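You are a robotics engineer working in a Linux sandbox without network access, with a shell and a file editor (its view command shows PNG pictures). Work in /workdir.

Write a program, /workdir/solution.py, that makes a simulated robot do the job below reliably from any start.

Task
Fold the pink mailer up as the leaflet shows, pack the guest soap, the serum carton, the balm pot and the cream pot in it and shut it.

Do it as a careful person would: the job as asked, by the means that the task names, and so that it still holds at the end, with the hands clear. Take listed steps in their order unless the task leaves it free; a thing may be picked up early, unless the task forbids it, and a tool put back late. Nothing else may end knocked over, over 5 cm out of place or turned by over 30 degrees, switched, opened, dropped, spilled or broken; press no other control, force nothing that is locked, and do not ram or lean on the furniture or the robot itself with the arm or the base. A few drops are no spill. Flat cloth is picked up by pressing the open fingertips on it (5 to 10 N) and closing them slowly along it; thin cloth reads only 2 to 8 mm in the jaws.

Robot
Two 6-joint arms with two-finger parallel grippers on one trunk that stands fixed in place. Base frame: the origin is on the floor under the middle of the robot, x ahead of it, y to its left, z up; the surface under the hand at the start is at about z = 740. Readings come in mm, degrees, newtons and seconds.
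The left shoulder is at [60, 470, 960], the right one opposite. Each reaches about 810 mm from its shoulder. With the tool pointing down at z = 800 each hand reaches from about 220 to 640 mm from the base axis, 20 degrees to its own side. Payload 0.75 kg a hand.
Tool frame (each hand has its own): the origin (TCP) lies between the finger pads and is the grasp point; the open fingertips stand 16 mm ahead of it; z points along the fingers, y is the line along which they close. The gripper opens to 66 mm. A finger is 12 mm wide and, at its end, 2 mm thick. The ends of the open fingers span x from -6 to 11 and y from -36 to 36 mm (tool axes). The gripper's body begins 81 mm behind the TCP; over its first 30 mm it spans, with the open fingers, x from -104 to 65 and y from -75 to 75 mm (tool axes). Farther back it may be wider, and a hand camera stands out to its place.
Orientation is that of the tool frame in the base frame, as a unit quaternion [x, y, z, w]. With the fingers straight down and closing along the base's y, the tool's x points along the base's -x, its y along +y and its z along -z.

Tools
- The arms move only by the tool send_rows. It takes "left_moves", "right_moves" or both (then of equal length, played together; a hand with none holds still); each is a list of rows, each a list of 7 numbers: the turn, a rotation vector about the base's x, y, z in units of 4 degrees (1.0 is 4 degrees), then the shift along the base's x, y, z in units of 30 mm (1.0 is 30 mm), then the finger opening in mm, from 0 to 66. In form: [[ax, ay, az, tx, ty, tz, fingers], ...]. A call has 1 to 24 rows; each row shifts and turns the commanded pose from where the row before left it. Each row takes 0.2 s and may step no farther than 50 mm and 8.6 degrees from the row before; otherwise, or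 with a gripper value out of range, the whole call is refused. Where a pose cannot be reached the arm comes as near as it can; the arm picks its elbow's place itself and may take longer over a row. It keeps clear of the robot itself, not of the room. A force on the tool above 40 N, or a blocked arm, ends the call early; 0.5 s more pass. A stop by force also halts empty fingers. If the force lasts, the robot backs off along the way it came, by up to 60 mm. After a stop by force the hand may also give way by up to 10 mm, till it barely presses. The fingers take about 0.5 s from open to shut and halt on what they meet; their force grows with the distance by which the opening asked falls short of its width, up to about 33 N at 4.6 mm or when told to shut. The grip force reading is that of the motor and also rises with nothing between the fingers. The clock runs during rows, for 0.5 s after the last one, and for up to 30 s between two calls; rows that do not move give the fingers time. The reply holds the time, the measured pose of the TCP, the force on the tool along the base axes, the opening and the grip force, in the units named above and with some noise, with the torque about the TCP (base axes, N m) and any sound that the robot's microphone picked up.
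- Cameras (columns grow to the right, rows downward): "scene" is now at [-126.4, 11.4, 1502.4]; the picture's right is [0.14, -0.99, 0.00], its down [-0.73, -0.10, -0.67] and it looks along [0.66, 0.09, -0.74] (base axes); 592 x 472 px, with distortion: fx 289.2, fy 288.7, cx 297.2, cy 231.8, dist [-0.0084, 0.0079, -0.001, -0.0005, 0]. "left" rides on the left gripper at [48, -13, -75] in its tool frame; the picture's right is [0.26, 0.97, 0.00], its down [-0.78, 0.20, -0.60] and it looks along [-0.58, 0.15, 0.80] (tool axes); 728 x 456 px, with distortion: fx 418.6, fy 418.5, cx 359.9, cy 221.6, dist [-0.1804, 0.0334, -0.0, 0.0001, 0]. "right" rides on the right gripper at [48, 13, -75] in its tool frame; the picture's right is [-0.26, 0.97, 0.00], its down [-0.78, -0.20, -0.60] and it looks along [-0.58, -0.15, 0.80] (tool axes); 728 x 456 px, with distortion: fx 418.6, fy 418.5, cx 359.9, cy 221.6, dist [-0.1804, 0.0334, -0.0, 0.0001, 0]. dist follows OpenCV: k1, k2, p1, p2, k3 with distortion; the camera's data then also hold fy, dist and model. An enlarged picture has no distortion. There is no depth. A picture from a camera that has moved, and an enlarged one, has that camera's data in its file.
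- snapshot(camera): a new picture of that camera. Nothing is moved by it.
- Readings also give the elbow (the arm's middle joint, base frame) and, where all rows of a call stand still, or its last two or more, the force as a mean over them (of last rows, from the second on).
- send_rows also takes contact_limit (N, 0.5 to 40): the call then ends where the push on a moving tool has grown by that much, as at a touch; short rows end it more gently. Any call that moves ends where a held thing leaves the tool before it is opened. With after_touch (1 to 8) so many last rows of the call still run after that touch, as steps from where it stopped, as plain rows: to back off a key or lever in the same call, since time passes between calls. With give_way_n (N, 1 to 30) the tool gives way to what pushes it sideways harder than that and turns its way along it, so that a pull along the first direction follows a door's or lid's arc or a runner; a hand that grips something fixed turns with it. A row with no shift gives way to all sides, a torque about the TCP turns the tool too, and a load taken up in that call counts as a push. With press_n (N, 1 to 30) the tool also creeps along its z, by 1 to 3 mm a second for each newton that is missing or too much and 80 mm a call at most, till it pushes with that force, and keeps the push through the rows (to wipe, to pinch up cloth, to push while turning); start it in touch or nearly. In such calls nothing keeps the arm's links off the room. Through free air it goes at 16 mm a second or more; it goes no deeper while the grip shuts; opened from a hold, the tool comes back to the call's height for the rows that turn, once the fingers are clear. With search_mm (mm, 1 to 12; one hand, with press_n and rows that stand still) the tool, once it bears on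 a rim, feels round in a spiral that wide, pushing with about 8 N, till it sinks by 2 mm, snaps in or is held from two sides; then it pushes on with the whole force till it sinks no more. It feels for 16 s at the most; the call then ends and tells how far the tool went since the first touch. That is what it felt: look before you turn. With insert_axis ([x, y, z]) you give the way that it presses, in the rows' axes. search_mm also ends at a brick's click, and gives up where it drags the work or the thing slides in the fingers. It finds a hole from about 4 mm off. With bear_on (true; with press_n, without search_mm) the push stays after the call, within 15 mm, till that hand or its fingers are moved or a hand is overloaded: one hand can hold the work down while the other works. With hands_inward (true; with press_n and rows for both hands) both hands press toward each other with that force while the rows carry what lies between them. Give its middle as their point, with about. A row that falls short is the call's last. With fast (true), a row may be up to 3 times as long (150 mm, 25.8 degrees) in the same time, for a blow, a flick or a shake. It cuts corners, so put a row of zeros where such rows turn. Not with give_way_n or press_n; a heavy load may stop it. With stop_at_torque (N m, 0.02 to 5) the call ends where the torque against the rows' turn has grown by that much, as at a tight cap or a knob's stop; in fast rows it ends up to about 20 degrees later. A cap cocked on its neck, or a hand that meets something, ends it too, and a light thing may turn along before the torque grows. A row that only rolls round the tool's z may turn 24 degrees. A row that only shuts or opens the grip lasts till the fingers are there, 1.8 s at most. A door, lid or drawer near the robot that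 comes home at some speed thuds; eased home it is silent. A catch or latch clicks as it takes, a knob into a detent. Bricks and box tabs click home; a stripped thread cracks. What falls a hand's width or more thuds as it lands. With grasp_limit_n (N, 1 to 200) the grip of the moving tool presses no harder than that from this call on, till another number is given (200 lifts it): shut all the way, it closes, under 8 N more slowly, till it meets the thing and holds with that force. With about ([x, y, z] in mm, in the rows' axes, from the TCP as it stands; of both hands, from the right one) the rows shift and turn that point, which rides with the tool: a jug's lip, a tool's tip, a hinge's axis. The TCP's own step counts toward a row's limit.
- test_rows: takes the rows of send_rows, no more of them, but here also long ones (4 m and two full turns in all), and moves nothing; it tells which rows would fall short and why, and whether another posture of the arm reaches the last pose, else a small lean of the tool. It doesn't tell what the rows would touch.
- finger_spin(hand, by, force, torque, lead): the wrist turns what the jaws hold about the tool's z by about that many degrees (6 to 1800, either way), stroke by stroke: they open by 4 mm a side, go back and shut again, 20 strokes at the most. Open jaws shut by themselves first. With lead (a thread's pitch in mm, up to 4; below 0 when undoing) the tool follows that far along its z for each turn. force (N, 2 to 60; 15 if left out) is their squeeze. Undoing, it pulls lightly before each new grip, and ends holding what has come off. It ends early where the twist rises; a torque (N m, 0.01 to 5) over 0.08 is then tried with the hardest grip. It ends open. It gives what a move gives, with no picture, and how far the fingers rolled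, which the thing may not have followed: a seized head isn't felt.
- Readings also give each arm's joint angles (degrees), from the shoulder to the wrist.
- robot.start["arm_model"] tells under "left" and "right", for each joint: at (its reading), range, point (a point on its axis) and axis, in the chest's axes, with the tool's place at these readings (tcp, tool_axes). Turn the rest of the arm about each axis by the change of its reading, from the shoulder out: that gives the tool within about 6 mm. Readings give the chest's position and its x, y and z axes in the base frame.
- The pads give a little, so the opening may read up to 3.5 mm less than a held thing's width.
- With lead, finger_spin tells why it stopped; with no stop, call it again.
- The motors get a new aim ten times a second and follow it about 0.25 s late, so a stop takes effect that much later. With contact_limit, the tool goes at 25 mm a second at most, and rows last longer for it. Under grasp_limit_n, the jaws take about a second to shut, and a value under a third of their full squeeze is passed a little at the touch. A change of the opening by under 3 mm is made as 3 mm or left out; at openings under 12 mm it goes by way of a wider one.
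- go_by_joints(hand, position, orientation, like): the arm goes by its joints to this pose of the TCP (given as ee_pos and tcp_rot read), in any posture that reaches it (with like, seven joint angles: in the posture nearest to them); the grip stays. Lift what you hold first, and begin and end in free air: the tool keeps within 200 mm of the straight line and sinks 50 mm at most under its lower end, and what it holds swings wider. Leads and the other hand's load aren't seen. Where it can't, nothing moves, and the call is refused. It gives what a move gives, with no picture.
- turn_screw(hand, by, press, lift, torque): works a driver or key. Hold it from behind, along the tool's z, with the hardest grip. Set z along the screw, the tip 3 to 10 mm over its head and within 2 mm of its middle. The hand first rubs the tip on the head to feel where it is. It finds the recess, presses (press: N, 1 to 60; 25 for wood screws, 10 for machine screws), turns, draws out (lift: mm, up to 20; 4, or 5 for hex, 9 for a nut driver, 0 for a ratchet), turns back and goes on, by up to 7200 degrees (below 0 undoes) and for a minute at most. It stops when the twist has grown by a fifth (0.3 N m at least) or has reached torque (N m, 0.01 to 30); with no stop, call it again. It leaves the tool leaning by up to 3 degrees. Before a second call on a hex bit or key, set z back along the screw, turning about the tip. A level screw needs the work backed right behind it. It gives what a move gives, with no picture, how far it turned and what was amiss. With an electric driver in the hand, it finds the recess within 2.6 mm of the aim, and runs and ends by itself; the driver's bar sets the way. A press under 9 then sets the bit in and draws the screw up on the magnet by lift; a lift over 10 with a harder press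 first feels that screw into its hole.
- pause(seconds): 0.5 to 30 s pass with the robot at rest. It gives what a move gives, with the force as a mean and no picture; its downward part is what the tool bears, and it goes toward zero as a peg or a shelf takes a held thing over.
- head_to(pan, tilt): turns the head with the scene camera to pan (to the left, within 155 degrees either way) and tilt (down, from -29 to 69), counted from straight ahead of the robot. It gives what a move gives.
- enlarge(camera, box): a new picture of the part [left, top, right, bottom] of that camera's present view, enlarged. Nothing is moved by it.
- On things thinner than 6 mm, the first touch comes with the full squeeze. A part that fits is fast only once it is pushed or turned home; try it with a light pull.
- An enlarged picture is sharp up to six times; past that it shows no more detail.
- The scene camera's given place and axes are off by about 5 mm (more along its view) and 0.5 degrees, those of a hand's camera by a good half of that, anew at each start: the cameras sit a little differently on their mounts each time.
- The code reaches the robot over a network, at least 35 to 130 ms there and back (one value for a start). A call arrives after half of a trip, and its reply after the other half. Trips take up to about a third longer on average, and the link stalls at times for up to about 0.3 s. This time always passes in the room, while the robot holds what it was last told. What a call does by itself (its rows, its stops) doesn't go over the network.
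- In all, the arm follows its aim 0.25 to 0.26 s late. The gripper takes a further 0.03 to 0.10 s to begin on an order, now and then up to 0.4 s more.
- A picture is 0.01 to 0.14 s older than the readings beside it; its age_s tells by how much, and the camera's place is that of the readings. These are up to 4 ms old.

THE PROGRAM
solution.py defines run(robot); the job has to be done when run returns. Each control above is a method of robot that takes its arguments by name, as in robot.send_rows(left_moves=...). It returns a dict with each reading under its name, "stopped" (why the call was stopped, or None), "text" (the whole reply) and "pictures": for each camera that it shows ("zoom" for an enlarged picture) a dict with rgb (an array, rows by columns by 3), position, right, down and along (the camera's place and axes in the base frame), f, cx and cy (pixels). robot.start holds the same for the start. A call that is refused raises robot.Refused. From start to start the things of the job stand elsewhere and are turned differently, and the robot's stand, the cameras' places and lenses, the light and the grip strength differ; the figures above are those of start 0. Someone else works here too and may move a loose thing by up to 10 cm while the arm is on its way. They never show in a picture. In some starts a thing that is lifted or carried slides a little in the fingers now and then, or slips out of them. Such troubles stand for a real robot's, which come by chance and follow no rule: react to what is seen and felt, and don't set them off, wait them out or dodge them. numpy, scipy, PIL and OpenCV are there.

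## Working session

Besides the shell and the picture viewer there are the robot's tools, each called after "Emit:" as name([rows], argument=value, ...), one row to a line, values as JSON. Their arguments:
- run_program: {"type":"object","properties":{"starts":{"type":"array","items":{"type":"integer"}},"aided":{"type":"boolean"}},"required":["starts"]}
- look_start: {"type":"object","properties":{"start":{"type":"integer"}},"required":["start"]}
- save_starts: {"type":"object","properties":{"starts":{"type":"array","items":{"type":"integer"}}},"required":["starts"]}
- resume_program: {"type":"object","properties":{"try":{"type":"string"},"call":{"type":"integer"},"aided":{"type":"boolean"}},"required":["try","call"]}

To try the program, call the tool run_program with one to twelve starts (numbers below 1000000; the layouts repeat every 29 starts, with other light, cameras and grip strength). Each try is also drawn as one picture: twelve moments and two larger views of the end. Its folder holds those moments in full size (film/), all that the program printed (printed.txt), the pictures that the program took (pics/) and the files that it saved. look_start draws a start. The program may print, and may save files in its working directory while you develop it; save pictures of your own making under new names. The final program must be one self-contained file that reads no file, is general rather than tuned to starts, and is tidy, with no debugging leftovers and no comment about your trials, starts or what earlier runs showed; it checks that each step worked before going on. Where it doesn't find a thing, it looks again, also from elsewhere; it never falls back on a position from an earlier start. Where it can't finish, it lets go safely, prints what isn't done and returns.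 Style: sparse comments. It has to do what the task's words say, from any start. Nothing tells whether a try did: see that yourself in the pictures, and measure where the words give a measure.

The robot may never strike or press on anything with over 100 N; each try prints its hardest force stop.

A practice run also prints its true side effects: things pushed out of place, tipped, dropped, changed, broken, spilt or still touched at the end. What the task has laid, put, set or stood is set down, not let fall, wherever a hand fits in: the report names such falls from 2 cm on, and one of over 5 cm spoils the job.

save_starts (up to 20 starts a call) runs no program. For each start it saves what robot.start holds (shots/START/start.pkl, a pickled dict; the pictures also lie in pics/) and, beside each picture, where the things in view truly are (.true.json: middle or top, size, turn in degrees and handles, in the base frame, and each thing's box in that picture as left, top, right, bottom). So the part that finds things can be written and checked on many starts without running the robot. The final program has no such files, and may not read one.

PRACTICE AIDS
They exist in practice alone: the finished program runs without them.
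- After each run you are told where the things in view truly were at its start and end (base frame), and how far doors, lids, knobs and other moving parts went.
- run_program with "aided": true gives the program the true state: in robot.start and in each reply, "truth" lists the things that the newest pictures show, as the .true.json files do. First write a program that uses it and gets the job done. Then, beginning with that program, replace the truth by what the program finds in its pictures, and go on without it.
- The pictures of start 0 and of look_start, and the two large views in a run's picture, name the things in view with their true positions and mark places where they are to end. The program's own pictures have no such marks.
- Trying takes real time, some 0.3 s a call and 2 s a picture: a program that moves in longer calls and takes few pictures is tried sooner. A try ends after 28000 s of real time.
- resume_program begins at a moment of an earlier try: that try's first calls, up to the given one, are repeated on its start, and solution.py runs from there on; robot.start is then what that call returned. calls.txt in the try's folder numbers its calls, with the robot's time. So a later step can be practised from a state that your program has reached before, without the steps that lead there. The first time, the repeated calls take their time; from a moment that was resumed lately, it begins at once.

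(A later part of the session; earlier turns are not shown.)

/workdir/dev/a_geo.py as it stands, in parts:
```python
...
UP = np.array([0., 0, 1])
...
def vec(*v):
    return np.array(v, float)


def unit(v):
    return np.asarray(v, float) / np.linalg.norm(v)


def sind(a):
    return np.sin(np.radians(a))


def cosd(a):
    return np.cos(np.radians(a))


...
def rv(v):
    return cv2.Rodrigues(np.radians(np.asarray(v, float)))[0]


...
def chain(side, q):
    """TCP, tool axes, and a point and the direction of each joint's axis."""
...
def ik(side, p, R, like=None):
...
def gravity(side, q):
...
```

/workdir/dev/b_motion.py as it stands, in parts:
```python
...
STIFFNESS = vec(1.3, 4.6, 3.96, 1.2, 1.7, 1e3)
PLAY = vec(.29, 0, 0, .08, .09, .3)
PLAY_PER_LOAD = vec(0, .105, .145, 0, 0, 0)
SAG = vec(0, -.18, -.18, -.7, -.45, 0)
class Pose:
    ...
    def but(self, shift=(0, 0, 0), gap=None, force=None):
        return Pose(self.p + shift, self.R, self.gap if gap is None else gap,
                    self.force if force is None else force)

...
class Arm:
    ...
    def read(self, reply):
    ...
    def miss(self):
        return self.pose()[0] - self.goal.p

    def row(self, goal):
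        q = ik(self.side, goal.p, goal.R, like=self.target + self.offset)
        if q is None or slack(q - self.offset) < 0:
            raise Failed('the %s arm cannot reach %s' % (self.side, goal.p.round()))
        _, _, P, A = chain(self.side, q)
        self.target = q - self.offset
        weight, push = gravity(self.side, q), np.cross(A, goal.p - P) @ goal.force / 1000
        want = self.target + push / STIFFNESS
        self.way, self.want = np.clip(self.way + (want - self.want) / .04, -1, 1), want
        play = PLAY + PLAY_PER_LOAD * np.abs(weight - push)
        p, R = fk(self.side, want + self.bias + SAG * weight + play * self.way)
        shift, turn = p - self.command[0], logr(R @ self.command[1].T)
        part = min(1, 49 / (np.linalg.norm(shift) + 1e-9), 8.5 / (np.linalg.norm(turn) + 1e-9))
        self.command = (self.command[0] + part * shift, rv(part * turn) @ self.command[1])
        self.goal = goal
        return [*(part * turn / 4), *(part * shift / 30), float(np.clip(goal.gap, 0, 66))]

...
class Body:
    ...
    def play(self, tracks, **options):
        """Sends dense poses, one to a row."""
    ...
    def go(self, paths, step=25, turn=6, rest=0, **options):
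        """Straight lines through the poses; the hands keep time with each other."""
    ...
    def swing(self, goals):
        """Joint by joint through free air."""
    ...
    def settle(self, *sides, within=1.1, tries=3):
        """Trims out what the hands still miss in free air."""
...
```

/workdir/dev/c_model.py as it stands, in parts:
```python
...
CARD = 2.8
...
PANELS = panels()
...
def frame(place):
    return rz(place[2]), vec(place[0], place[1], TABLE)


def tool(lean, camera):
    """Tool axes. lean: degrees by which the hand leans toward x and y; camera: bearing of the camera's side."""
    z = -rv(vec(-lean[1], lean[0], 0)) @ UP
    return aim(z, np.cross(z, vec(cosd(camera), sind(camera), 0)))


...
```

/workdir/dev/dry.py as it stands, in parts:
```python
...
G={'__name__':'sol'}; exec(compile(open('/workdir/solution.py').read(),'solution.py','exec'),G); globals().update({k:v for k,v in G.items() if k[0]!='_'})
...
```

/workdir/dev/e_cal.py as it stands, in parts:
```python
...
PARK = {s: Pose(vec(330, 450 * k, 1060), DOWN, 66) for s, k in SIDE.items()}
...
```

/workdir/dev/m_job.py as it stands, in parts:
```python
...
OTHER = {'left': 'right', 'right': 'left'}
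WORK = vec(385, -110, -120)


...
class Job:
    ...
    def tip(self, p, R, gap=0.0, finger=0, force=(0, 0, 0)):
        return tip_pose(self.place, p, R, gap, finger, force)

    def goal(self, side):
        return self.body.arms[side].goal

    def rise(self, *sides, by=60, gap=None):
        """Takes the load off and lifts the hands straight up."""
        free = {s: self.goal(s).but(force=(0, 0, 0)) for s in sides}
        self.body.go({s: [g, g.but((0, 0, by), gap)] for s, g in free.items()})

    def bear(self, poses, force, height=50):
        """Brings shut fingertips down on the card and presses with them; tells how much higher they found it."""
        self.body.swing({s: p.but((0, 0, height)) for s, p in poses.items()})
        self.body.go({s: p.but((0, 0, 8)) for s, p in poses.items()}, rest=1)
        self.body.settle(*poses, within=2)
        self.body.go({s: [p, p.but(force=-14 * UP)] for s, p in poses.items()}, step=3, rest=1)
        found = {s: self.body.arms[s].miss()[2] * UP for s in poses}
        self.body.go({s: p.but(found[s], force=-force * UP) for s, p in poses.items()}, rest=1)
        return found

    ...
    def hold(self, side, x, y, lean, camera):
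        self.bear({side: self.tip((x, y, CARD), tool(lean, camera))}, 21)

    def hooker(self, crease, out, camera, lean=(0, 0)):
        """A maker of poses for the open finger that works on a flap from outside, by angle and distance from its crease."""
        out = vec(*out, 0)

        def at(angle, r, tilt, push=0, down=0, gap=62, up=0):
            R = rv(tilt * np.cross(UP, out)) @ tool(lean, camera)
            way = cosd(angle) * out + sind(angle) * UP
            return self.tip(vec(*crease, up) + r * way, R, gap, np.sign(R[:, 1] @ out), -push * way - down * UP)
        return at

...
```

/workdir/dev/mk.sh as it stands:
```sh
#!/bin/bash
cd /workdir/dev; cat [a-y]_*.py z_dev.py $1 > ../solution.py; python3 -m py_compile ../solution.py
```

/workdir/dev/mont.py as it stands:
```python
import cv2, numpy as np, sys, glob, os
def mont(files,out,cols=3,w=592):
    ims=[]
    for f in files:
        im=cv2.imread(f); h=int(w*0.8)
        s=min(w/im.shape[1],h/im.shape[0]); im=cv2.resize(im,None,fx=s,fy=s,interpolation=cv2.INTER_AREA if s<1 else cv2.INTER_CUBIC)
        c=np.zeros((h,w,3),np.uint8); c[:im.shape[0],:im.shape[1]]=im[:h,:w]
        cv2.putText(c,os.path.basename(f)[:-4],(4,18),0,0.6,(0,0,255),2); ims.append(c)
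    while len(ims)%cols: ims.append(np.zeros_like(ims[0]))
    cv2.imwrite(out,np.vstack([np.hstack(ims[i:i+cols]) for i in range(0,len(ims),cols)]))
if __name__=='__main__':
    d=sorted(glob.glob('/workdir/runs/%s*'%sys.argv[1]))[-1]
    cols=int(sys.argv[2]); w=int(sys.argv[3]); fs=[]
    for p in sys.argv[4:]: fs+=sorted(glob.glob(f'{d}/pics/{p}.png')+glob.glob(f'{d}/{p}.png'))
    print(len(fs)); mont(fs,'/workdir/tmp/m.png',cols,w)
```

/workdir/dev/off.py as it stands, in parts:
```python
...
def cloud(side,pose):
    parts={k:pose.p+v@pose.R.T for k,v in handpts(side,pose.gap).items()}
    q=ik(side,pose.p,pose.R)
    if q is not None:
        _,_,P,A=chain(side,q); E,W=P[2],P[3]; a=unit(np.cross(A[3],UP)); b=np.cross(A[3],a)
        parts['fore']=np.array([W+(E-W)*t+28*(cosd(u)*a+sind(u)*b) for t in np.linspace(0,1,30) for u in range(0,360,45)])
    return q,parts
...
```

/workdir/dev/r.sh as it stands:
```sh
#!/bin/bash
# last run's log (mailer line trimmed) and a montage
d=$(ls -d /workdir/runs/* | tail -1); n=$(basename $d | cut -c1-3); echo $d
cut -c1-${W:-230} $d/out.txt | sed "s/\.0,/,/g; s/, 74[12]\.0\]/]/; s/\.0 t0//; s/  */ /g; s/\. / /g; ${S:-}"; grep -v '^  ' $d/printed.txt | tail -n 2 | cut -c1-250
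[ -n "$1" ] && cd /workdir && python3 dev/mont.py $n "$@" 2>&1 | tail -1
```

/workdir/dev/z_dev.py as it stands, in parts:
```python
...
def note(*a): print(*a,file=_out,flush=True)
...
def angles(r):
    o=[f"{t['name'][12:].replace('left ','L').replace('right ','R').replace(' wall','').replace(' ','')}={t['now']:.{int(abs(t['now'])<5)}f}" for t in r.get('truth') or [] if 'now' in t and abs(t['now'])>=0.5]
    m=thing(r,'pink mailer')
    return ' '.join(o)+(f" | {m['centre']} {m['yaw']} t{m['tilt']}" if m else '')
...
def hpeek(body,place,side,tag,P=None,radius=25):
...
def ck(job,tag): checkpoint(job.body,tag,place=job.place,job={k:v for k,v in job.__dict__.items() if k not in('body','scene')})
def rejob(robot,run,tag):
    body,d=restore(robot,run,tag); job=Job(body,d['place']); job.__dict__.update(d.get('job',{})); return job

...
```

```bash
cd /workdir; dev/r.sh 4 380 'v/*'
```

```text
/workdir/runs/037_start24
82 P front=1.8 | [384, -115] -120 P[ -24.8 -114.2 0.9] miss[-2.6 0.1 0.8] F[ -2 -17 -2.] g64.5
84 a8.0 front=7 | [384, -115] -120 P[ -24.8 -113.5 5.9] miss[-0.6 -0.2 -2.4] F[ 6 -6 -2.] g63.5
86 a12.0 front=8 | [385, -115] -121 P[ -26.6 -112.6 7.8] miss[-2.5 0 -4.3] F[ 6 -5 -3.] g63.5
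88 a16.0 front=10 | [385, -115] -121 P[ -27.6 -111.7 9.3] miss[-3.4 -0 -6.9] F[ 6 -4 -3.] g63.5
90 a20.0 front=10 | [385, -115] -121 P[ -27.9 -111.3 9.9] miss[ -3.5 -0.8 -10.1] F[ 7 -4 -3.] g63.5
92 a26.0 | [385, -115] -122 P[-51.1 -86 22.3] miss[-27.3 20.6 -2.2] F[ 1 4 -1.] g62.0
94 a33.0 | [385, -115] -122 P[-52.2 -85.2 25 ] miss[-28.5 18.4 -6 ] F[ 1 4 -1.] g62.0
96 a40.0 | [385, -115] -122 P[-49.8 -85.3 26.2] miss[-25.8 14.2 -10.5] F[ 3 3 -1.] g62.0
8
```

```bash
cd /workdir; ls runs/037_start24; tail -n 6 runs/037_start24/calls.txt | cut -c1-600; cat dev/dry.py | head -70
```

```text
calls.txt
film
film.png
out.txt
pics
printed.txt
solution.py
v
91 152.6 s send_rows
92 152.7 s enlarge
93 153.6 s send_rows
94 153.6 s enlarge
95 154.4 s send_rows
96 154.5 s enlarge
# offline: plays solution.py with an ideal robot; reports reach, joint slack, plate, hand-hand and hand-panel distances
import sys,os,types
from off import handpts,cloud,panelpts,cKDTree
os.chdir('/workdir/tmp')
G={'__name__':'sol'}; exec(compile(open('/workdir/solution.py').read(),'solution.py','exec'),G); globals().update({k:v for k,v in G.items() if k[0]!='_'})
S={}; JOB=[]
def low(k,v,tag=''):
    if k not in S or v<S[k][0]: S[k]=(v,tag)
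def play(self,tracks,**o):
    n=max(len(t) for t in tracks.values())
    for i in range(n):
        for s,t in tracks.items(): a=self.arms[s]; a.row(t[min(i,len(t)-1)]); a.q=a.target.copy(); a.gap=a.goal.gap
        C={s:cloud(s,a.goal)[1] for s,a in self.arms.items()}; A={s:np.vstack(list(c.values())) for s,c in C.items()}
        for s in tracks:
            a=self.arms[s]; low(s[0]+'W',604-np.linalg.norm(a.goal.p-HAND*a.goal.R[:,2]-shoulder(s))); low(s[0]+'slack',slack(a.q),str(np.minimum(a.q-LIMITS[:,0],LIMITS[:,1]-a.q).argmin()+1)); low(s[0]+'q5',abs(a.q[4]))
            low(s[0]+'plate',np.hypot(np.maximum(A[s][:,0]-170,0),np.maximum(A[s][:,2]-850,0)).min())
            low(s[0]+'table',min(v[:,2].min() for k,v in C[s].items() if k!='finger')-TABLE)
            if JOB and PAN:
                key=(tuple(JOB[0].place),tuple(JOB[0].angles.values()))
                if PAN[0]!=key: PAN[:]=[key,{n:cKDTree(P) for n,P in panelpts(JOB[0].place,JOB[0].angles,5).items()}]
                for nme,T in PAN[1].items():
                    for k,v in C[s].items():
                        if k!='finger' or (T.data[:,2].max()>755 and '-f' in sys.argv): low(f'{s[0]}.{k}/{nme}',T.query(v,distance_upper_bound=12)[0].min()+8)
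        if np.linalg.norm(self.arms['left'].goal.p-self.arms['right'].goal.p)<450: low('hands',cKDTree(A['left']).query(A['right'])[0].min())
PAN=[None]
def report(tag):
    print(tag,'|',' '.join(f"{k}={v-(8 if '/' in k else 0):.0f}{'#'+t if t else ''}" for k,(v,t) in S.items() if v<(18 if '/' in k else 25))); S.clear()
def loc(self,tag='loc',*a,**k): JOB[:]=[self]; report(tag); return {}
Body.play=play; Arm.learn=lambda *a:None; Job.locate=loc; Body.call=lambda *a,**k:{}
G['hpeek']=G['peek']=G['note']=G['ck']=G['checkpoint']=lambda *a,**k:None
try: G['run'](types.SimpleNamespace(start={}))
except Failed as e:
    import traceback; report('FAILED '+str(e)); print([f'{f.name}:{f.lineno}' for f in traceback.extract_tb(e.__traceback__)][1:])
report('end')
```

```bash
cd /workdir/dev; python3 - <<'E'
import re
s=open('b_motion.py').read()
s=s.replace("""        self.target = q - self.offset
        weight, push = gravity(self.side, q), np.cross(A, goal.p - P) @ goal.force / 1000
        want = self.target + push / STIFFNESS
        self.way, self.want = np.clip(self.way + (want - self.want) / .04, -1, 1), want
""","""        moved, self.target = q - self.offset - self.target, q - self.offset
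        weight, push = gravity(self.side, q), np.cross(A, goal.p - P) @ goal.force / 1000
        want = self.target + push / STIFFNESS
        strained = want - self.want - moved
        self.way = np.clip(self.way + np.where(np.abs(moved) > .05, moved, moved + strained) / .04, -1, 1)
        self.want = want
""")
open('b_motion.py','w').write(s)
s=open('m_job.py').read()
s=s.replace("def at(angle, r, tilt, push=0, down=0, gap=62, up=0):","def at(angle, r, tilt, push=0, down=0, gap=62, up=0, lift=0):")
s=s.replace("""            return self.tip(vec(*crease, up) + r * way, R, gap, np.sign(R[:, 1] @ out), -push * way - down * UP)""","""            force = lift * (cosd(angle) * UP - sind(angle) * out) - push * way - down * UP
            return self.tip(vec(*crease, up) + r * way, R, gap, np.sign(R[:, 1] @ out), force)""")
open('m_job.py','w').write(s)
E
cat >> z_dev.py <<'E'
def torques(body,side):
    a=body.arms[side]; p,R,P,A=chain(side,a.q); T=np.cross(A,p-P)@a.felt/1000+A@vec(*body.reply[side+'_torque'])
    qc=ik(side,*a.command,like=a.q); w=gravity(side,a.q); push=np.cross(A,p-P)@a.goal.force/1000
    note('    tau',-T[:5].round(2),'e',(qc-a.q)[:5].round(2),'push',push[:5].round(2),'way',a.way[:5].round(0),'dq',(a.q-getattr(a,'last',a.q))[:5].round(1)); a.last=a.q.copy()
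E
cat > e12.py <<'E'
def run(robot):
    job=rejob(robot,'034','hook'); body=job.body; a=body.arms['left']
    at=job.hooker((-22,-56.5),(0,-1),180); f=-np.sign(tool((0,0),180)[1,1])
    def H(t): hpeek(body,job.place,'left',t,(0,f*a.gap/2,16.5),10); torques(body,'left')
    note(gravity('left',a.q)); torques(body,'left')
    P=12; last,held=at(0,57,4,P,3),job.goal('right')
    body.go({'left':last,'right':held.but(force=held.force[2]*UP-.6*last.force*vec(1,1,0))},rest=1); H('P')
    off=a.miss()*vec(1,1,0)
    for x in ((2,4,8),(12,),(16,),(20,),(26,),(33,),(40,)):
        body.play({'left':[at(k,57,4+k/4,P,lift=min(k/4,3.5)).but(off) for k in x]}); H('a%.1f'%x[-1])
E
./mk.sh e12.py
```

```text
(no output)
```

Emit:
resume_program(try="034_start24", call=79, aided=true)

```text
start 24: the program ran to its end; ended at 154 s after 17 calls; force stops 0; side effects: gift box is still touched; picture: runs/038_start24/film.png
truly, at the start (base frame, mm): pink mailer middle [257.0, -28.0, 741.0], turned -62.0 degrees; guest soap middle [352.0, 307.0, 758.0], turned 2.0 degrees; pink mailer inside top [261.0, -26.0, 743.0], turned -62.0 degrees; serum carton middle [441.0, 403.0, 759.0], turned -7.0 degrees; balm pot middle [445.0, 307.0, 757.0], turned 8.0 degrees; cream pot middle [351.0, 403.0, 759.0], turned -14.0 degrees; pink mailer back wall middle [333.0, 13.0, 741.0], turned to -0.0 degrees (shut 90.0, open 0.0); pink mailer left back ear middle [277.0, 113.0, 741.0], turned to 0.0 degrees (shut 90.0, open 0.0); pink mailer left outer wall middle [199.0, 80.0, 741.0], turned to -0.0 degrees (shut 90.0, open 0.0); pink mailer lid middle [406.0, 53.0, 741.0], turned to -0.0 degrees (shut 90.0, open 0.0); pink mailer front wall middle [183.0, -69.0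, 741.0], turned to 0.0 degrees (shut 90.0, open 0.0); pink mailer left lid wing middle [358.0, 144.0, 741.0], turned to 0.0 degrees (shut 90.0, open 0.0); pink mailer right back ear middle [386.0, -89.0, 741.0], turned to 0.0 degrees (shut 90.0, open 0.0); pink mailer right outer wall middle [316.0, -136.0, 741.0], turned to -0.0 degrees (shut 90.0, open 0.0); pink mailer right lid wing middle [456.0, -38.0, 741.0], turned to 0.0 degrees (shut 90.0, open 0.0); pink mailer right wall top middle [331.0, -164.0, 741.0], turned to 0.0 degrees (shut 90.0, open 0.0)
truly, at the end (base frame, mm): pink mailer middle [383.0, -114.0, 741.0], turned -120.0 degrees; guest soap middle [352.0, 307.0, 758.0], turned 2.0 degrees; pink mailer inside top [387.0, -116.0, 743.0], turned -120.0 degrees; cream pot middle [351.0, 403.0, 759.0], turned -14.0 degrees; pink mailer back wall middle [458.0, -156.0, 741.0], turned to 0.0 degrees (shut 90.0, open 0.0); pink mailer front wall middle [309.0, -71.0, 745.0], turned to 7.3 degrees (shut 90.0, open 0.0); pink mailer left front ear middle [368.0, 28.0, 745.0], turned to 0.0 degrees (shut 90.0, open 0.0); pink mailer left outer wall middle [444.0, -7.0, 741.0], turned to 0.0 degrees (shut 90.0, open 0.0); pink mailer right outer wall middle [322.0, -220.0, 742.0], turned to 0.0 degrees (shut 90.0, open 0.0); pink mailer right back ear middle [399.0, -255.0, 742.0], turned to 0.0 degrees (shut 90.0, open 0.0); pink mailer right front ear middle [253.0, -172.0, 745.0], turned to 0.0 degrees (shut 90.0, open 0.0); pink mailer lid middle [530.0, -198.0, 742.0], turned to -0.0 degrees (shut 90.0, open 0.0); pink mailer left inner wall middle [476.0, 48.0, 742.0], turned to 0.0 degrees (shut 90.0, open 0.0); pink mailer right wall top middle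 [306.0, -248.0, 742.0], turned to 0.4 degrees (shut 90.0, open 0.0); pink mailer left lid wing middle [582.0, -109.0, 742.0], turned to 0.0 degrees (shut 90.0, open 0.0); pink mailer right lid wing middle [480.0, -288.0, 742.0], turned to 0.0 degrees (shut 90.0, open 0.0)
truly, parts that move: pink mailer back wall turns from 90 (shut) to 0 (open) degrees: -0 at the start, -0 to -0 on the way, 0 at the end; pink mailer left back ear turns from 90 (shut) to 0 (open) degrees: 0 at the start, 0 to 0 on the way, 0 at the end; pink mailer left outer wall turns from 90 (shut) to 0 (open) degrees: -0 at the start, -0 to -0 on the way, 0 at the end; pink mailer lid turns from 90 (shut) to 0 (open) degrees: -0 at the start, -0 to -0 on the way, -0 at the end; pink mailer front wall turns from 90 (shut) to 0 (open) degrees: 0 at the start, 0 to 27.4 on the way, 7.3 at the end; pink mailer left lid wing turns from 90 (shut) to 0 (open) degrees: 0 at the start, 0 to 0 on the way, 0 at the end; pink mailer right back ear turns from 90 (shut) to 0 (open) degrees: 0 at the start, 0 to 0 on the way, 0 at the end; pink mailer right outer wall turns from 90 (shut) to 0 (open) degrees: -0 at the start, -0 to -0 on the way, 0 at the end
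```

```bash
cd /workdir; dev/r.sh 4 380 'v/*'
```

```text
/workdir/runs/038_start24
[0 8.74 3.23 0.09 0.12 0.01]
 tau [ 3.72 -1.46 -1.71 1.23 -1.11] e [ 2.18 -2.24 -2.06 0.9 -0.83] push [ 2.66 0.46 -1.07 0.82 -1.25] way [ 1 -1 -1 1 -1.] dq [0 0 0 0 0.]
82 P | [383, -114] -120 P[ -24.6 -115.5 -1.2] miss[-2.4 -1.4 -1.4] F[ 3 -6 0.] g63.8
 tau [ 3.7 -0.79 -1.13 1.25 -0.84] e [ 3.16 -2.51 -0.9 1.25 -1.18] push [ 3.99 -0.19 -2.06 1.23 -1.9 ] way [ 1 -1 1 1 -1.] dq [-0 0 0.1 0 -0.1]
84 a8.0 front=10 | [383, -114] -120 P[ -24.6 -114.7 8.9] miss[-0.6 0 0.8] F[ 6 -5 -2.] g63.5
 tau [ 4.47 -1.49 -1.02 1.55 -0.36] e [ 2.49 -2.99 -0.73 1.88 -1.04] push [ 4.03 -2.05 -3.14 1.24 -1.97] way [-1 -1 1 1 -1.] dq [-0.2 -3.2 4.2 0.8 -3.2]
86 a12.0 front=13 | [383, -114] -120 P[ -24.9 -113.9 12.7] miss[-0.9 0.1 0.7] F[ 6 -5 -4.] g63.5
 tau [ 4.44 -2.47 -1.55 1.58 -0.39] e [ 2.45 -2.91 -0.92 2.11 -0.86] push [ 4.09 -2.11 -3.24 1.25 -1.99] way [-1 -1 1 1 -1.] dq [-0.1 -1.1 1.5 0.5 -1.2]
88 a16.0 front=16 | [383, -114] -120 P[ -24.7 -113.5 14.8] miss[-0.9 -0.4 -1.1] F[ 5 -4 -3.] g63.5
 tau [ 3.74 -1.98 -1.22 1.36 -0.29] e [ 2.55 -2.93 -1.04 2.01 -0.68] push [ 4.14 -1.88 -3.16 1.26 -1.98] way [-1 -1 1 1 -1.] dq [-0.2 -0.8 1.2 0.8 -1.1]
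90 a20.0 front=18 | [383, -114] -120 P[ -24.9 -112.4 17.5] miss[-0.9 -0.5 -2.3] F[ 5 -5 -3.] g63.5
 tau [ 4.04 -1.94 -1.28 1.44 -0.36] e [ 2.55 -3.14 -0.45 1.99 -1.2 ] push [ 4.13 -1.32 -2.87 1.26 -1.93] way [-1 -1 1 1 -1.] dq [-0.2 -0.5 0.4 0.7 -0.3]
92 a26.0 front=21 | [383, -114] -120 P[ -25 -111.6 20.1] miss[-0.8 -2 -5.2] F[ 5 -6 -2.] g63.5
 tau [ 4.51 -1.74 -1.35 1.59 -0.48] e [ 2.71 -3.03 -0.61 1.64 -1.03] push [ 4.08 -0.49 -2.42 1.23 -1.82] way [-1 -1 1 1 -1.] dq [-0.4 -1 1.4 1.4 -1.3]
94 a33.0 front=27 | [383, -114] -120 P[ -25.2 -109.4 25.8] miss[-1 -3 -5.7] F[ 6 -5 -2.] g63.5
 tau [ 4.58 -1.32 -0.89 1.6 -0.25] e [ 2.55 -2.64 -0.72 2 -1 ] push [ 3.96 0.5 -1.83 1.16 -1.68] way [-1 -1 1 1 -1.] dq [-0.1 -1.2 1.3 0.9 -1.2]
96 a40.0 front=7 | [383, -114] -120 P[-49.7 -82 35.6] miss[-26 18.7 -0.7] F[ 2 3 -0.] g62.0
 tau [ 0.1 0.48 1.12 -0.04 0.74] e [-0.27 -2.2 -0.18 0.03 -0.32] push [ 3.5 1.52 -1.22 0.98 -1.5 ] way [-1 -1 1 1 -1.] dq [ 2.5 -1 0.3 3.2 -1.8]
8
```

```bash
cd /workdir/dev
python3 - <<'E'
s=open('b_motion.py').read()
s=s.replace("PLAY_PER_LOAD = vec(0, .105, .145, 0, 0, 0)","PLAY_PER_LOAD = vec(.13, .105, .145, .35, .25, 0)")
open('b_motion.py','w').write(s)
s=open('m_job.py').read()
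s=s[:s.index("    def hooker(")]+'''    def brace(self, side, force):
        """The holding hand's pose, pushing back against a force of the other hand."""
        held = self.goal(side)
        return held.but(force=held.force[2] * UP - .6 * force * vec(1, 1, 0))

    def lifter(self, panel, along, camera, lean=(0, 0), skew=0.0):
        """A maker of poses for the open finger that works from outside on a wall, by angle and distance from its crease."""
        out = vec(*PANELS[panel][2], 0)
        axis = np.abs(np.cross(UP, out))
        hinge = vec(*PANELS[panel][1], CARD / 2) + along * axis

        def at(angle, r, tilt, push=0, lift=0, down=0, deep=0, gap=62):
            R = rv(tilt * np.cross(UP, out)) @ tool(lean, camera)
            way, inward = cosd(angle) * out + sind(angle) * UP, cosd(angle) * UP - sind(angle) * out
            return self.tip(hinge + r * way - CARD / 2 * inward + deep * R[:, 2], R, gap, np.sign(R[:, 1] @ out),
                            lift * inward - push * unit(way + skew * axis) - down * UP)
        return at

    def flick(self, side, at, r, push, angles):
        """Sets a fingertip against a flat edge and lifts it by friction, far enough for the crease to keep a bend."""
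        body, other = self.body, OTHER[side]
        body.swing({side: at(0, r + 4, 4, deep=-60)})
        body.go({side: at(0, r + 4, 4, deep=-7)}, rest=1)
        body.settle(side)
        body.go({side: [at(0, r + 4, 4), at(0, r + 4, 4, down=2), at(0, r - 1, 4, 2, down=3)]}, step=3)
        last = at(0, r - 1, 4, push, down=3)
        body.go({side: last, other: self.brace(other, last.force)}, rest=1)
        off = body.arms[side].miss() * vec(1, 1, 0)
        self.locate('hooked')
        body.play({side: [at(a, r - 1, 4 + a / 4, push, min(a / 15, 1) * CREASE / r).but(off) for a in angles]})
        self.locate('carried')
        top = angles[-1]
        body.go({side: [at(top, r + 3, 4 + top / 4), at(top, r + 12, 4 + top / 4, deep=-40)],
                 other: self.brace(other, 0 * UP)})

    def bend(self, side, at, edge, start, top, tilt, deep, gap=62, step=8):
        """Gets the finger under a raised edge and takes the panel over to top degrees and back."""
        body, other = self.body, OTHER[side]
        below = min(deep, (edge * sind(start) - 1) / cosd(tilt(start)))
        body.swing({side: at(start, edge + 10, tilt(start), deep=-50, gap=gap)})
        body.go({side: at(start, edge + 10, tilt(start), deep=below - 3, gap=gap)}, rest=1)
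        body.settle(side, within=2)

        def pose(a, load=1):
            lift = load * np.clip((a - start) / 12, 0, 1) * CREASE / (edge - deep / 2)
            if a + tilt(a) < 90:
                return at(a, edge, tilt(a), lift=lift, deep=min(deep, below + edge * sind(a - start) / 2), gap=gap)
            return at(a, edge - deep, tilt(a), lift=lift, gap=gap)

        arc = [pose(a) for a in np.linspace(start, top, int((top - start) / step) + 2)]
        body.go({side: arc[0]}, step=6)
        body.play({side: arc + arc[-1:], other: [self.brace(other, p.force) for p in arc]})
        self.locate('top')
        rest = .58 * (top - 13) - 5
        arc = [pose(a, min(1, (a - rest) / 20)) for a in np.linspace(top, rest, int((top - rest) / step) + 2)]
        body.play({side: arc, other: [self.brace(other, p.force) for p in arc]})
        free = at(rest - 600 / edge, edge - deep, tilt(rest), gap=gap)
        body.go({side: [free, free.but((0, 0, deep + 30))]})
'''
s=s.replace("WORK = vec(385, -110, -120)","WORK = vec(385, -110, -120)\nCREASE = 280.0")
open('m_job.py','w').write(s)
s=open('dry.py').read()
s=s.replace("        C={s:cloud(","        for s,t in tracks.items():\n            if JOB: JOB[0].angles.update(getattr(t[min(i,len(t)-1)],'fold',{}))\n        C={s:cloud(")
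s=s.replace("try: G['run']","""_lf=Job.lifter
def lf(self,panel,*a,**k):
    at=_lf(self,panel,*a,**k); JOB[:]=[self]
    def f(angle,*a,**k):
        p=at(angle,*a,**k)
        if len(a)>3 or 'lift' in k: p.fold={panel:angle}
        return p
    return f
Job.lifter=lf
try: G['run']""")
open('dry.py','w').write(s)
E
cat > e13.py <<'E'
def run(robot):
    job=rejob(robot,'026','work'); body=job.body; L=job.locate
    job.hold('right',-12,8,(30,14),200); L('held')
    job.flick('left',job.lifter('front',-22,180),57.8,12,(2,4,8,12,17,23,30)); job.rise('right',by=80); body.swing({'right':PARK['right']}); L('front flicked'); ck(job,'ff')
    job.hold('left',-30,-5,(-12,-26),243); L('held')
    job.flick('right',job.lifter('back',97,0,skew=.35),157.5,8,(1,3,6,10,15,20,26,32)); L('back flicked'); ck(job,'bf')
E
./mk.sh e13.py; python3 dry.py; cat e10.py | head -20
```

```text
held | 
hooked | lslack=10#2 hands=22
carried | lslack=11#2 hands=23
front flicked | lslack=18#2
held | lslack=15#2
hooked | lslack=15#2
carried | 
back flicked | lslack=15#2
end | 
def run(robot):
    prepare(robot)
```

Emit:
resume_program(try="026_start24", call=64, aided=true)

```text
start 24: the program ran to its end; ended at 175 s after 33 calls; force stops 0; side effects: gift box is still touched; picture: runs/039_start24/film.png
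truly, at the start (base frame, mm): pink mailer middle [257.0, -28.0, 741.0], turned -62.0 degrees; guest soap middle [352.0, 307.0, 758.0], turned 2.0 degrees; pink mailer inside top [261.0, -26.0, 743.0], turned -62.0 degrees; serum carton middle [441.0, 403.0, 759.0], turned -7.0 degrees; balm pot middle [445.0, 307.0, 757.0], turned 8.0 degrees; cream pot middle [351.0, 403.0, 759.0], turned -14.0 degrees; pink mailer back wall middle [333.0, 13.0, 741.0], turned to -0.0 degrees (shut 90.0, open 0.0); pink mailer left back ear middle [277.0, 113.0, 741.0], turned to 0.0 degrees (shut 90.0, open 0.0); pink mailer left outer wall middle [199.0, 80.0, 741.0], turned to -0.0 degrees (shut 90.0, open 0.0); pink mailer lid middle [406.0, 53.0, 741.0], turned to -0.0 degrees (shut 90.0, open 0.0); pink mailer front wall middle [183.0, -69.0, 741.0], turned to 0.0 degrees (shut 90.0, open 0.0); pink mailer left lid wing middle [358.0, 144.0, 741.0], turned to 0.0 degrees (shut 90.0, open 0.0); pink mailer right back ear middle [386.0, -89.0, 741.0], turned to 0.0 degrees (shut 90.0, open 0.0); pink mailer right outer wall middle [316.0, -136.0, 741.0], turned to -0.0 degrees (shut 90.0, open 0.0); pink mailer right lid wing middle [456.0, -38.0, 741.0], turned to 0.0 degrees (shut 90.0, open 0.0); pink mailer right wall top middle [331.0, -164.0, 741.0], turned to 0.0 degrees (shut 90.0, open 0.0)
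truly, at the end (base frame, mm): pink mailer middle [382.0, -109.0, 741.0], turned -120.0 degrees; guest soap middle [352.0, 307.0, 758.0], turned 2.0 degrees; serum carton middle [441.0, 403.0, 759.0], turned -7.0 degrees; balm pot middle [445.0, 307.0, 757.0], turned 8.0 degrees; cream pot middle [351.0, 403.0, 759.0], turned -14.0 degrees; pink mailer front wall middle [308.0, -67.0, 746.0], turned to 8.9 degrees (shut 90.0, open 0.0); pink mailer left outer wall middle [443.0, -4.0, 742.0], turned to 0.1 degrees (shut 90.0, open 0.0); pink mailer back wall middle [456.0, -152.0, 743.0], turned to 2.7 degrees (shut 90.0, open 0.0); pink mailer left front ear middle [367.0, 32.0, 746.0], turned to 0.0 degrees (shut 90.0, open 0.0); pink mailer left wall top middle [460.0, 24.0, 742.0], turned to 0.4 degrees (shut 90.0, open 0.0); pink mailer left back ear middle [512.0, -52.0, 743.0], turned to 0.1 degrees (shut 90.0, open 0.0); pink mailer right lid wing middle [477.0, -284.0, 750.0], turned to 0.6 degrees (shut 90.0, open 0.0); pink mailer left inner wall middle [475.0, 52.0, 742.0], turned to -0.0 degrees (shut 90.0, open 0.0); pink mailer right outer wall middle [320.0, -215.0, 742.0], turned to 0.0 degrees (shut 90.0, open 0.0); pink mailer right front ear middle [252.0, -167.0, 746.0], turned to 0.0 degrees (shut 90.0, open 0.0); pink mailer lid middle [528.0, -194.0, 749.0], turned to 2.7 degrees (shut 90.0, open 0.0)
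truly, parts that move: pink mailer back wall turns from 90 (shut) to 0 (open) degrees: -0 at the start, -0 to 19.6 on the way, 2.7 at the end; pink mailer left back ear turns from 90 (shut) to 0 (open) degrees: 0 at the start, 0 to 0.1 on the way, 0.1 at the end; pink mailer left outer wall turns from 90 (shut) to 0 (open) degrees: -0 at the start, -0 to 0.1 on the way, 0.1 at the end; pink mailer lid turns from 90 (shut) to 0 (open) degrees: -0 at the start, -0 to 19.1 on the way, 2.7 at the end; pink mailer front wall turns from 90 (shut) to 0 (open) degrees: 0 at the start, 0 to 29.3 on the way, 8.9 at the end; pink mailer left lid wing turns from 90 (shut) to 0 (open) degrees: 0 at the start, 0 to 0 on the way, 0 at the end; pink mailer right back ear turns from 90 (shut) to 0 (open) degrees: 0 at the start, 0 to 0 on the way, 0 at the end; pink mailer right outer wall turns from 90 (shut) to 0 (open) degrees: -0 at the start, -0 to 0.1 on the way, 0 at the end
```

```bash
cd /workdir; dev/r.sh 4 380 'v/*'
```

```text
/workdir/runs/039_start24
71 held | [383, -114] -120 r: miss[-1.5 -0.3 -0.1] F[-3 1 14.] g0
76 hooked | [384, -114] -120 l: miss[-2.6 -0.8 -1.2] F[ -0 -13 -1.] g64 r: miss[-0.7 -0.1 0.1] F[-2 11 14.] g0
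78 carried front=29 | [384, -114] -120 l: miss[-0.2 -0.9 -1.3] F[ 3 -8 1.] g64 r: miss[-0.7 -0.2 0.1] F[-1 11 16.] g0
82 front flicked front=9 | [384, -114] -120 l: miss[-0.5 -0.5 0.9] F[ 2 4 -1.] g62
== checkpoint ff call 82
88 held front=9 | [383, -111] -120 l: miss[-2.4 -1.7 -0.2] F[ 5 7 14.] g0
93 hooked front=9 | [382, -110] -120 l: miss[-2.9 -2.2 -0.3] F[-4 -9 17.] g0 r: miss[-0.5 -1.5 -0.4] F[3 9 4.] g63
95 carried Rlidwing=7 front=9 back=20 lid=19 | [382, -109] -120 l: miss[-2.9 -2.2 -0.3] F[-4 -8 17.] g0 r: miss[ 0.7 -1.8 -1.4] F[5 7 1.] g63
97 back flicked front=9 back=2.7 Rlidwing=0.6 | [382, -109] -120 l: miss[-2.4 -2.2 -0.5] F[-1 1 24.] g0 r: miss[-0.6 -0.4 0 ] F[ 0 -1 -1.] g62
== checkpoint bf call 97
8
```

```bash
cd /workdir/dev; python3 - <<'E'
s=open('m_job.py').read()
s=s.replace("self.body.go({s: p.but(found[s], force=-force * UP) for s, p in poses.items()}, rest=1)","self.body.go({s: [p.but(found[s], force=-f * UP) for f in (14, force)] for s, p in poses.items()}, rest=1)")
s=s.replace("""        body.play({side: arc + arc[-1:], other: [self.brace(other, p.force) for p in arc]})
        self.locate('top')
""","""        for k in range(0, len(arc), 5):
            body.play({side: arc[k:k + 5], other: [self.brace(other, p.force) for p in arc[k:k + 5]]})
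            self.locate('arc', 220, (0, 40, 70))
""")
open('m_job.py','w').write(s)
E
cat > e13.py <<'E'
def run(robot):
    job=rejob(robot,'039','bf'); body=job.body; L=job.locate
    job.rise('left'); job.hold('left',-140,-18,(-30,-8),180); L('held')
    job.bend('right',job.lifter('back',-20,0,(8,0)),219,4.5,170,lambda a:np.interp(a,(0,40),(16,30)),24,gap=50,step=6); L('back'); ck(job,'back')
E
./mk.sh e13.py; python3 dry.py
```

```text
held | lslack=15#2
FAILED a place is out of reach | 
['run:799', 'bend:696', 'swing:266']
end | 
```

```bash
cd /workdir/dev; sed -i "s/job.lifter('back',-20,0,(8,0))/job.lifter('back',-10,0,(24,0))/" e13.py; ./mk.sh e13.py; python3 dry.py
```

```text
held | lslack=15#2
arc | rW=24 rslack=6#2 r.rail/tuck=10 r.cube/tuck=4 lslack=17#2
arc | rslack=17#2 lslack=17#2
arc | lslack=17#2
arc | lslack=17#2 l.d405/left wing=9
arc | lslack=17#2
arc | lslack=17#2
back | lslack=17#2 l.d405/left wing=9
end | 
```

```bash
cd /workdir/dev; cat off.py | head -40; sed -i "s/(-30,-8),180)/(-30,-8),270)/" e13.py; ./mk.sh e13.py; python3 dry.py
```

```text
# offline design checks
import glob
for f in sorted(glob.glob('/workdir/dev/[a-y]_*.py')): exec(open(f).read())
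from scipy.spatial import cKDTree
np.set_printoptions(precision=1,suppress=True,linewidth=170)
def boxpts(x,y,z,st=7):
    g=[np.linspace(a,b,max(2,int(abs(b-a)/st)+1)) for a,b in (x,y,z)]
    P=np.stack(np.meshgrid(*g,indexing='ij'),-1); m=np.ones(P.shape[:3],bool); m[1:-1,1:-1,1:-1]=False
    return P[m]
def handpts(side,gap):
    parts={}
    F=[]
    for z in np.arange(16,-73,-4.):
        o=np.interp(-z,[-16,0,20,35,50,73],[2,7.5,17,23,26,26]); i=np.interp(-z,[-16,0,20,72],[0,.5,3,7]); w=np.interp(-z,[-16,50,73],[5.5,27,20])
        for s in(1,-1): F+=[[x,s*(gap/2+y),z] for x in np.linspace(-w,w,5) for y in (i,o)]
    parts['finger']=np.array(F)
    parts['rail']=boxpts((-20,20),(-75,75),(-73,-97)); parts['motor']=boxpts((-32,32),(-35,35),(-97,-215))
    parts['d405']=np.vstack([boxpts((-110,-62),(-22,22),(-87,-133)),boxpts((-62,-20),(-15,15),(-100,-125))])
    c=-13*SIDE[side]; parts['cube']=boxpts((25,66),(c-12,c+12),(-76,-98))
    return parts
def cloud(side,pose):
    parts={k:pose.p+v@pose.R.T for k,v in handpts(side,pose.gap).items()}
    q=ik(side,pose.p,pose.R)
    if q is not None:
        _,_,P,A=chain(side,q); E,W=P[2],P[3]; a=unit(np.cross(A[3],UP)); b=np.cross(A[3],a)
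        parts['fore']=np.array([W+(E-W)*t+28*(cosd(u)*a+sind(u)*b) for t in np.linspace(0,1,30) for u in range(0,360,45)])
    return q,parts
def panelpts(place,angles,st=3):
    M,O=frame(place); out={}
    for n,(R,t) in fold(angles).items():
        poly=np.array(PANELS[n][3],np.float32); lo,hi=poly.min(0),poly.max(0)
        G=[(x,y,1.4) for x in np.linspace(lo[0],hi[0],int((hi[0]-lo[0])/st)+2) for y in np.linspace(lo[1],hi[1],int((hi[1]-lo[1])/st)+2) if cv2.pointPolygonTest(poly,(float(x),float(y)),True)>-.2]
        out[n]=O+(np.array(G)@R.T+t)@M.T
    return out
def check(tag,poses,place=None,angles=None,near=8):
    msg=[];C={}
    for s,p in poses.items():
        q,parts=cloud(s,p); C[s]=parts; allp=np.vstack(list(parts.values()))
        W=np.linalg.norm(p.p-HAND*p.R[:,2]-shoulder(s))
        plate=np.hypot(np.maximum(allp[:,0]-170,0),np.maximum(allp[:,2]-850,0)).min()
held | lslack=15#2
arc | rW=24 rslack=6#2 r.rail/tuck=10 r.cube/tuck=4 lslack=17#2
arc | rslack=17#2 lslack=17#2
arc | lslack=17#2
arc | lslack=17#2 l.rail/left wing=1
arc | lslack=17#2 l.rail/left wing=7
arc | lslack=17#2
back | lslack=17#2 l.rail/left wing=3
end | 
```

```bash
cd /workdir/dev; python3 - <<'E'
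s=open('dry.py').read()
s=s.replace("T.query(v,distance_upper_bound=12)[0].min()+8)","T.query(v,distance_upper_bound=12)[0].min()+8,where(a) if '-w' in sys.argv else '')")
s=s.replace("PAN=[None]","PAN=[None]\ndef where(a):\n    M,O=frame(JOB[0].place); return str(((a.goal.p+16.5*a.goal.R[:,2]-O)@M).round().astype(int)).replace(' ',',')+str([int(v) for v in JOB[0].angles.values() if v>10])")
open('dry.py','w').write(s)
E
sed -i "s/(-30,-8),270)/(-30,-8),0)/" e13.py; ./mk.sh e13.py; python3 dry.py -w
```

```text
held | lslack=15#2
arc | rW=24 rslack=6#2 r.rail/tuck=10#[-20,241,,28][10, 19] r.cube/tuck=4#[-20,241,,28][10, 19] lslack=17#2
arc | rslack=17#2 lslack=17#2
arc | lslack=17#2
arc | lslack=17#2 l.cube/left wing=3#[-140,,-18,,,,3][110, 19]
arc | lslack=17#2
arc | lslack=17#2
back | lslack=17#2 l.cube/left wing=3#[-140,,-18,,,,3][110, 19]
end | 
```

```bash
cd /workdir/dev; sed -i "s/-140,-18,(-30,-8),0)/-142,-22,(-36,-14),190)/; s/L=job.locate$/L=job.locate; job.angles['lid']=2.7/" e13.py; ./mk.sh e13.py; python3 dry.py -w
```

```text
held | lslack=15#2
arc | rW=24 rslack=6#2 lslack=19#2
arc | rslack=17#2 lslack=19#2
arc | lslack=19#2
arc | lslack=19#2
arc | lslack=19#2
arc | lslack=19#2
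back | lslack=19#2
end | 
```

Emit:
resume_program(try="039_start24", call=97, aided=true)

```text
start 24: the program ran to its end; ended at 204 s after 25 calls; force stops 0; side effects: gift box left side is still touched; gift box left roll is still touched; picture: runs/040_start24/film.png
truly, at the start (base frame, mm): pink mailer middle [257.0, -28.0, 741.0], turned -62.0 degrees; guest soap middle [352.0, 307.0, 758.0], turned 2.0 degrees; pink mailer inside top [261.0, -26.0, 743.0], turned -62.0 degrees; serum carton middle [441.0, 403.0, 759.0], turned -7.0 degrees; balm pot middle [445.0, 307.0, 757.0], turned 8.0 degrees; cream pot middle [351.0, 403.0, 759.0], turned -14.0 degrees; pink mailer back wall middle [333.0, 13.0, 741.0], turned to -0.0 degrees (shut 90.0, open 0.0); pink mailer left back ear middle [277.0, 113.0, 741.0], turned to 0.0 degrees (shut 90.0, open 0.0); pink mailer left outer wall middle [199.0, 80.0, 741.0], turned to -0.0 degrees (shut 90.0, open 0.0); pink mailer lid middle [406.0, 53.0, 741.0], turned to -0.0 degrees (shut 90.0, open 0.0); pink mailer front wall middle [183.0, -69.0, 741.0], turned to 0.0 degrees (shut 90.0, open 0.0); pink mailer left lid wing middle [358.0, 144.0, 741.0], turned to 0.0 degrees (shut 90.0, open 0.0); pink mailer right back ear middle [386.0, -89.0, 741.0], turned to 0.0 degrees (shut 90.0, open 0.0); pink mailer right outer wall middle [316.0, -136.0, 741.0], turned to -0.0 degrees (shut 90.0, open 0.0); pink mailer right lid wing middle [456.0, -38.0, 741.0], turned to 0.0 degrees (shut 90.0, open 0.0); pink mailer right wall top middle [331.0, -164.0, 741.0], turned to 0.0 degrees (shut 90.0, open 0.0)
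truly, at the end (base frame, mm): pink mailer middle [378.0, -110.0, 742.0], turned -122.0 degrees; guest soap middle [352.0, 307.0, 758.0], turned 2.0 degrees; pink mailer inside top [381.0, -112.0, 743.0], turned -122.0 degrees; serum carton middle [441.0, 403.0, 759.0], turned -7.0 degrees; balm pot middle [445.0, 307.0, 757.0], turned 8.0 degrees; cream pot middle [351.0, 403.0, 759.0], turned -14.0 degrees; pink mailer left wall top middle [460.0, 21.0, 741.0], turned to 0.5 degrees (shut 90.0, open 0.0); pink mailer left outer wall middle [443.0, -6.0, 741.0], turned to -0.1 degrees (shut 90.0, open 0.0); pink mailer left inner wall middle [477.0, 48.0, 742.0], turned to -0.0 degrees (shut 90.0, open 0.0); pink mailer left front ear middle [367.0, 32.0, 746.0], turned to 0.0 degrees (shut 90.0, open 0.0); pink mailer tuck flap middle [431.0, -143.0, 932.0], turned to 1.5 degrees (shut 90.0, open 0.0); pink mailer left back ear middle [493.0, -47.0, 768.0], turned to -1.3 degrees (shut 90.0, open 0.0); pink mailer left lid wing middle [490.0, -59.0, 853.0], turned to 0.0 degrees (shut 90.0, open 0.0); pink mailer lid middle [436.0, -146.0, 852.0], turned to 19.4 degrees (shut 90.0, open 0.0); pink mailer front wall middle [306.0, -65.0, 746.0], turned to 8.9 degrees (shut 90.0, open 0.0); pink mailer back wall middle [432.0, -144.0, 770.0], turned to 74.3 degrees (shut 90.0, open 0.0)
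truly, parts that move: pink mailer back wall turns from 90 (shut) to 0 (open) degrees: -0 at the start, -0 to 74.3 on the way, 74.3 at the end; pink mailer left back ear turns from 90 (shut) to 0 (open) degrees: 0 at the start, -4.5 to 0.1 on the way, -1.3 at the end; pink mailer left outer wall turns from 90 (shut) to 0 (open) degrees: -0 at the start, -0.2 to 0.4 on the way, -0.1 at the end; pink mailer lid turns from 90 (shut) to 0 (open) degrees: -0 at the start, -0 to 43.7 on the way, 19.4 at the end; pink mailer front wall turns from 90 (shut) to 0 (open) degrees: 0 at the start, 0 to 29.3 on the way, 8.9 at the end; pink mailer left lid wing turns from 90 (shut) to 0 (open) degrees: 0 at the start, 0 to 0 on the way, 0 at the end; pink mailer right back ear turns from 90 (shut) to 0 (open) degrees: 0 at the start, 0 to 0 on the way, 0 at the end; pink mailer right outer wall turns from 90 (shut) to 0 (open) degrees: -0 at the start, -0 to 0.1 on the way, -0 at the end
```

```bash
cd /workdir; dev/r.sh 4 380 'v/*'
```

```text
/workdir/runs/040_start24
104 held Rlidwing=0.6 front=9 lid=3.2 | [382, -111] -120 l: miss[-1.1 -0.3 -0.3] F[ 1 2 20.] g0 r: miss[-0.8 -0.3 0.9] F[ 0 -0 -2.] g62
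109 arc tuckflap=2.5 lid=14 Rlidwing=0.6 front=9 | [382, -111] -120 l: miss[-1.1 -0.6 -0.2] F[ 0 1 18.] g0 r: miss[0.4 4.3 4.3] F[-3 6 -1.] g50
111 arc tuckflap=3.8 lid=19 Rlidwing=0.6 front=9 | [382, -111] -120 l: miss[-0.9 0.6 -0.3] F[ 1 -1 18.] g0 r: miss[-0.4 1.1 3.6] F[-3 5 0.] g50
113 arc Lwalltop=0.6 tuckflap=3.8 lid=18 Rlidwing=0.6 front=9 | [378, -110] -122 l: miss[-0.3 0.4 -0.3] F[ 0 -2 17.] g0 r: miss[-1.3 -2.4 3.3] F[-3 3 1.] g50
115 arc Lwalltop=0.5 tuckflap=3.2 lid=16 Rlidwing=0.6 front=9 | [378, -110] -122 l: miss[-0.1 0.5 -0 ] F[ 3 1 16.] g0 r: miss[-0.3 -3 0.4] F[-3 2 -0.] g50
117 arc Lwalltop=0.5 tuckflap=2.9 Lbackear=-0.8 lid=16 front=9 Rlidwing=0.6 | [378, -110] -122 l: miss[-0 -0 -0.1] F[-1 0 18.] g0 r: miss[-0.9 -1.2 1.1] F[-0 -0 1.] g50
119 arc Lwalltop=0.5 tuckflap=2.9 Lbackear=-4.5 front=9 lid=44 | [378, -110] -122 l: miss[-0 -0.4 -0.2] F[ 1 3 20.] g0 r: miss[-2.2 3.3 2.1] F[-0 1 3.] g50
122 back Lwalltop=0.5 tuckflap=1.5 Lbackear=-1.3 lid=19 front=9 back=74 | [378, -110] -122 l: miss[ 0.1 -2.4 -0.3] F[-2 -2 24.] g0
== checkpoint back call 122
8
```

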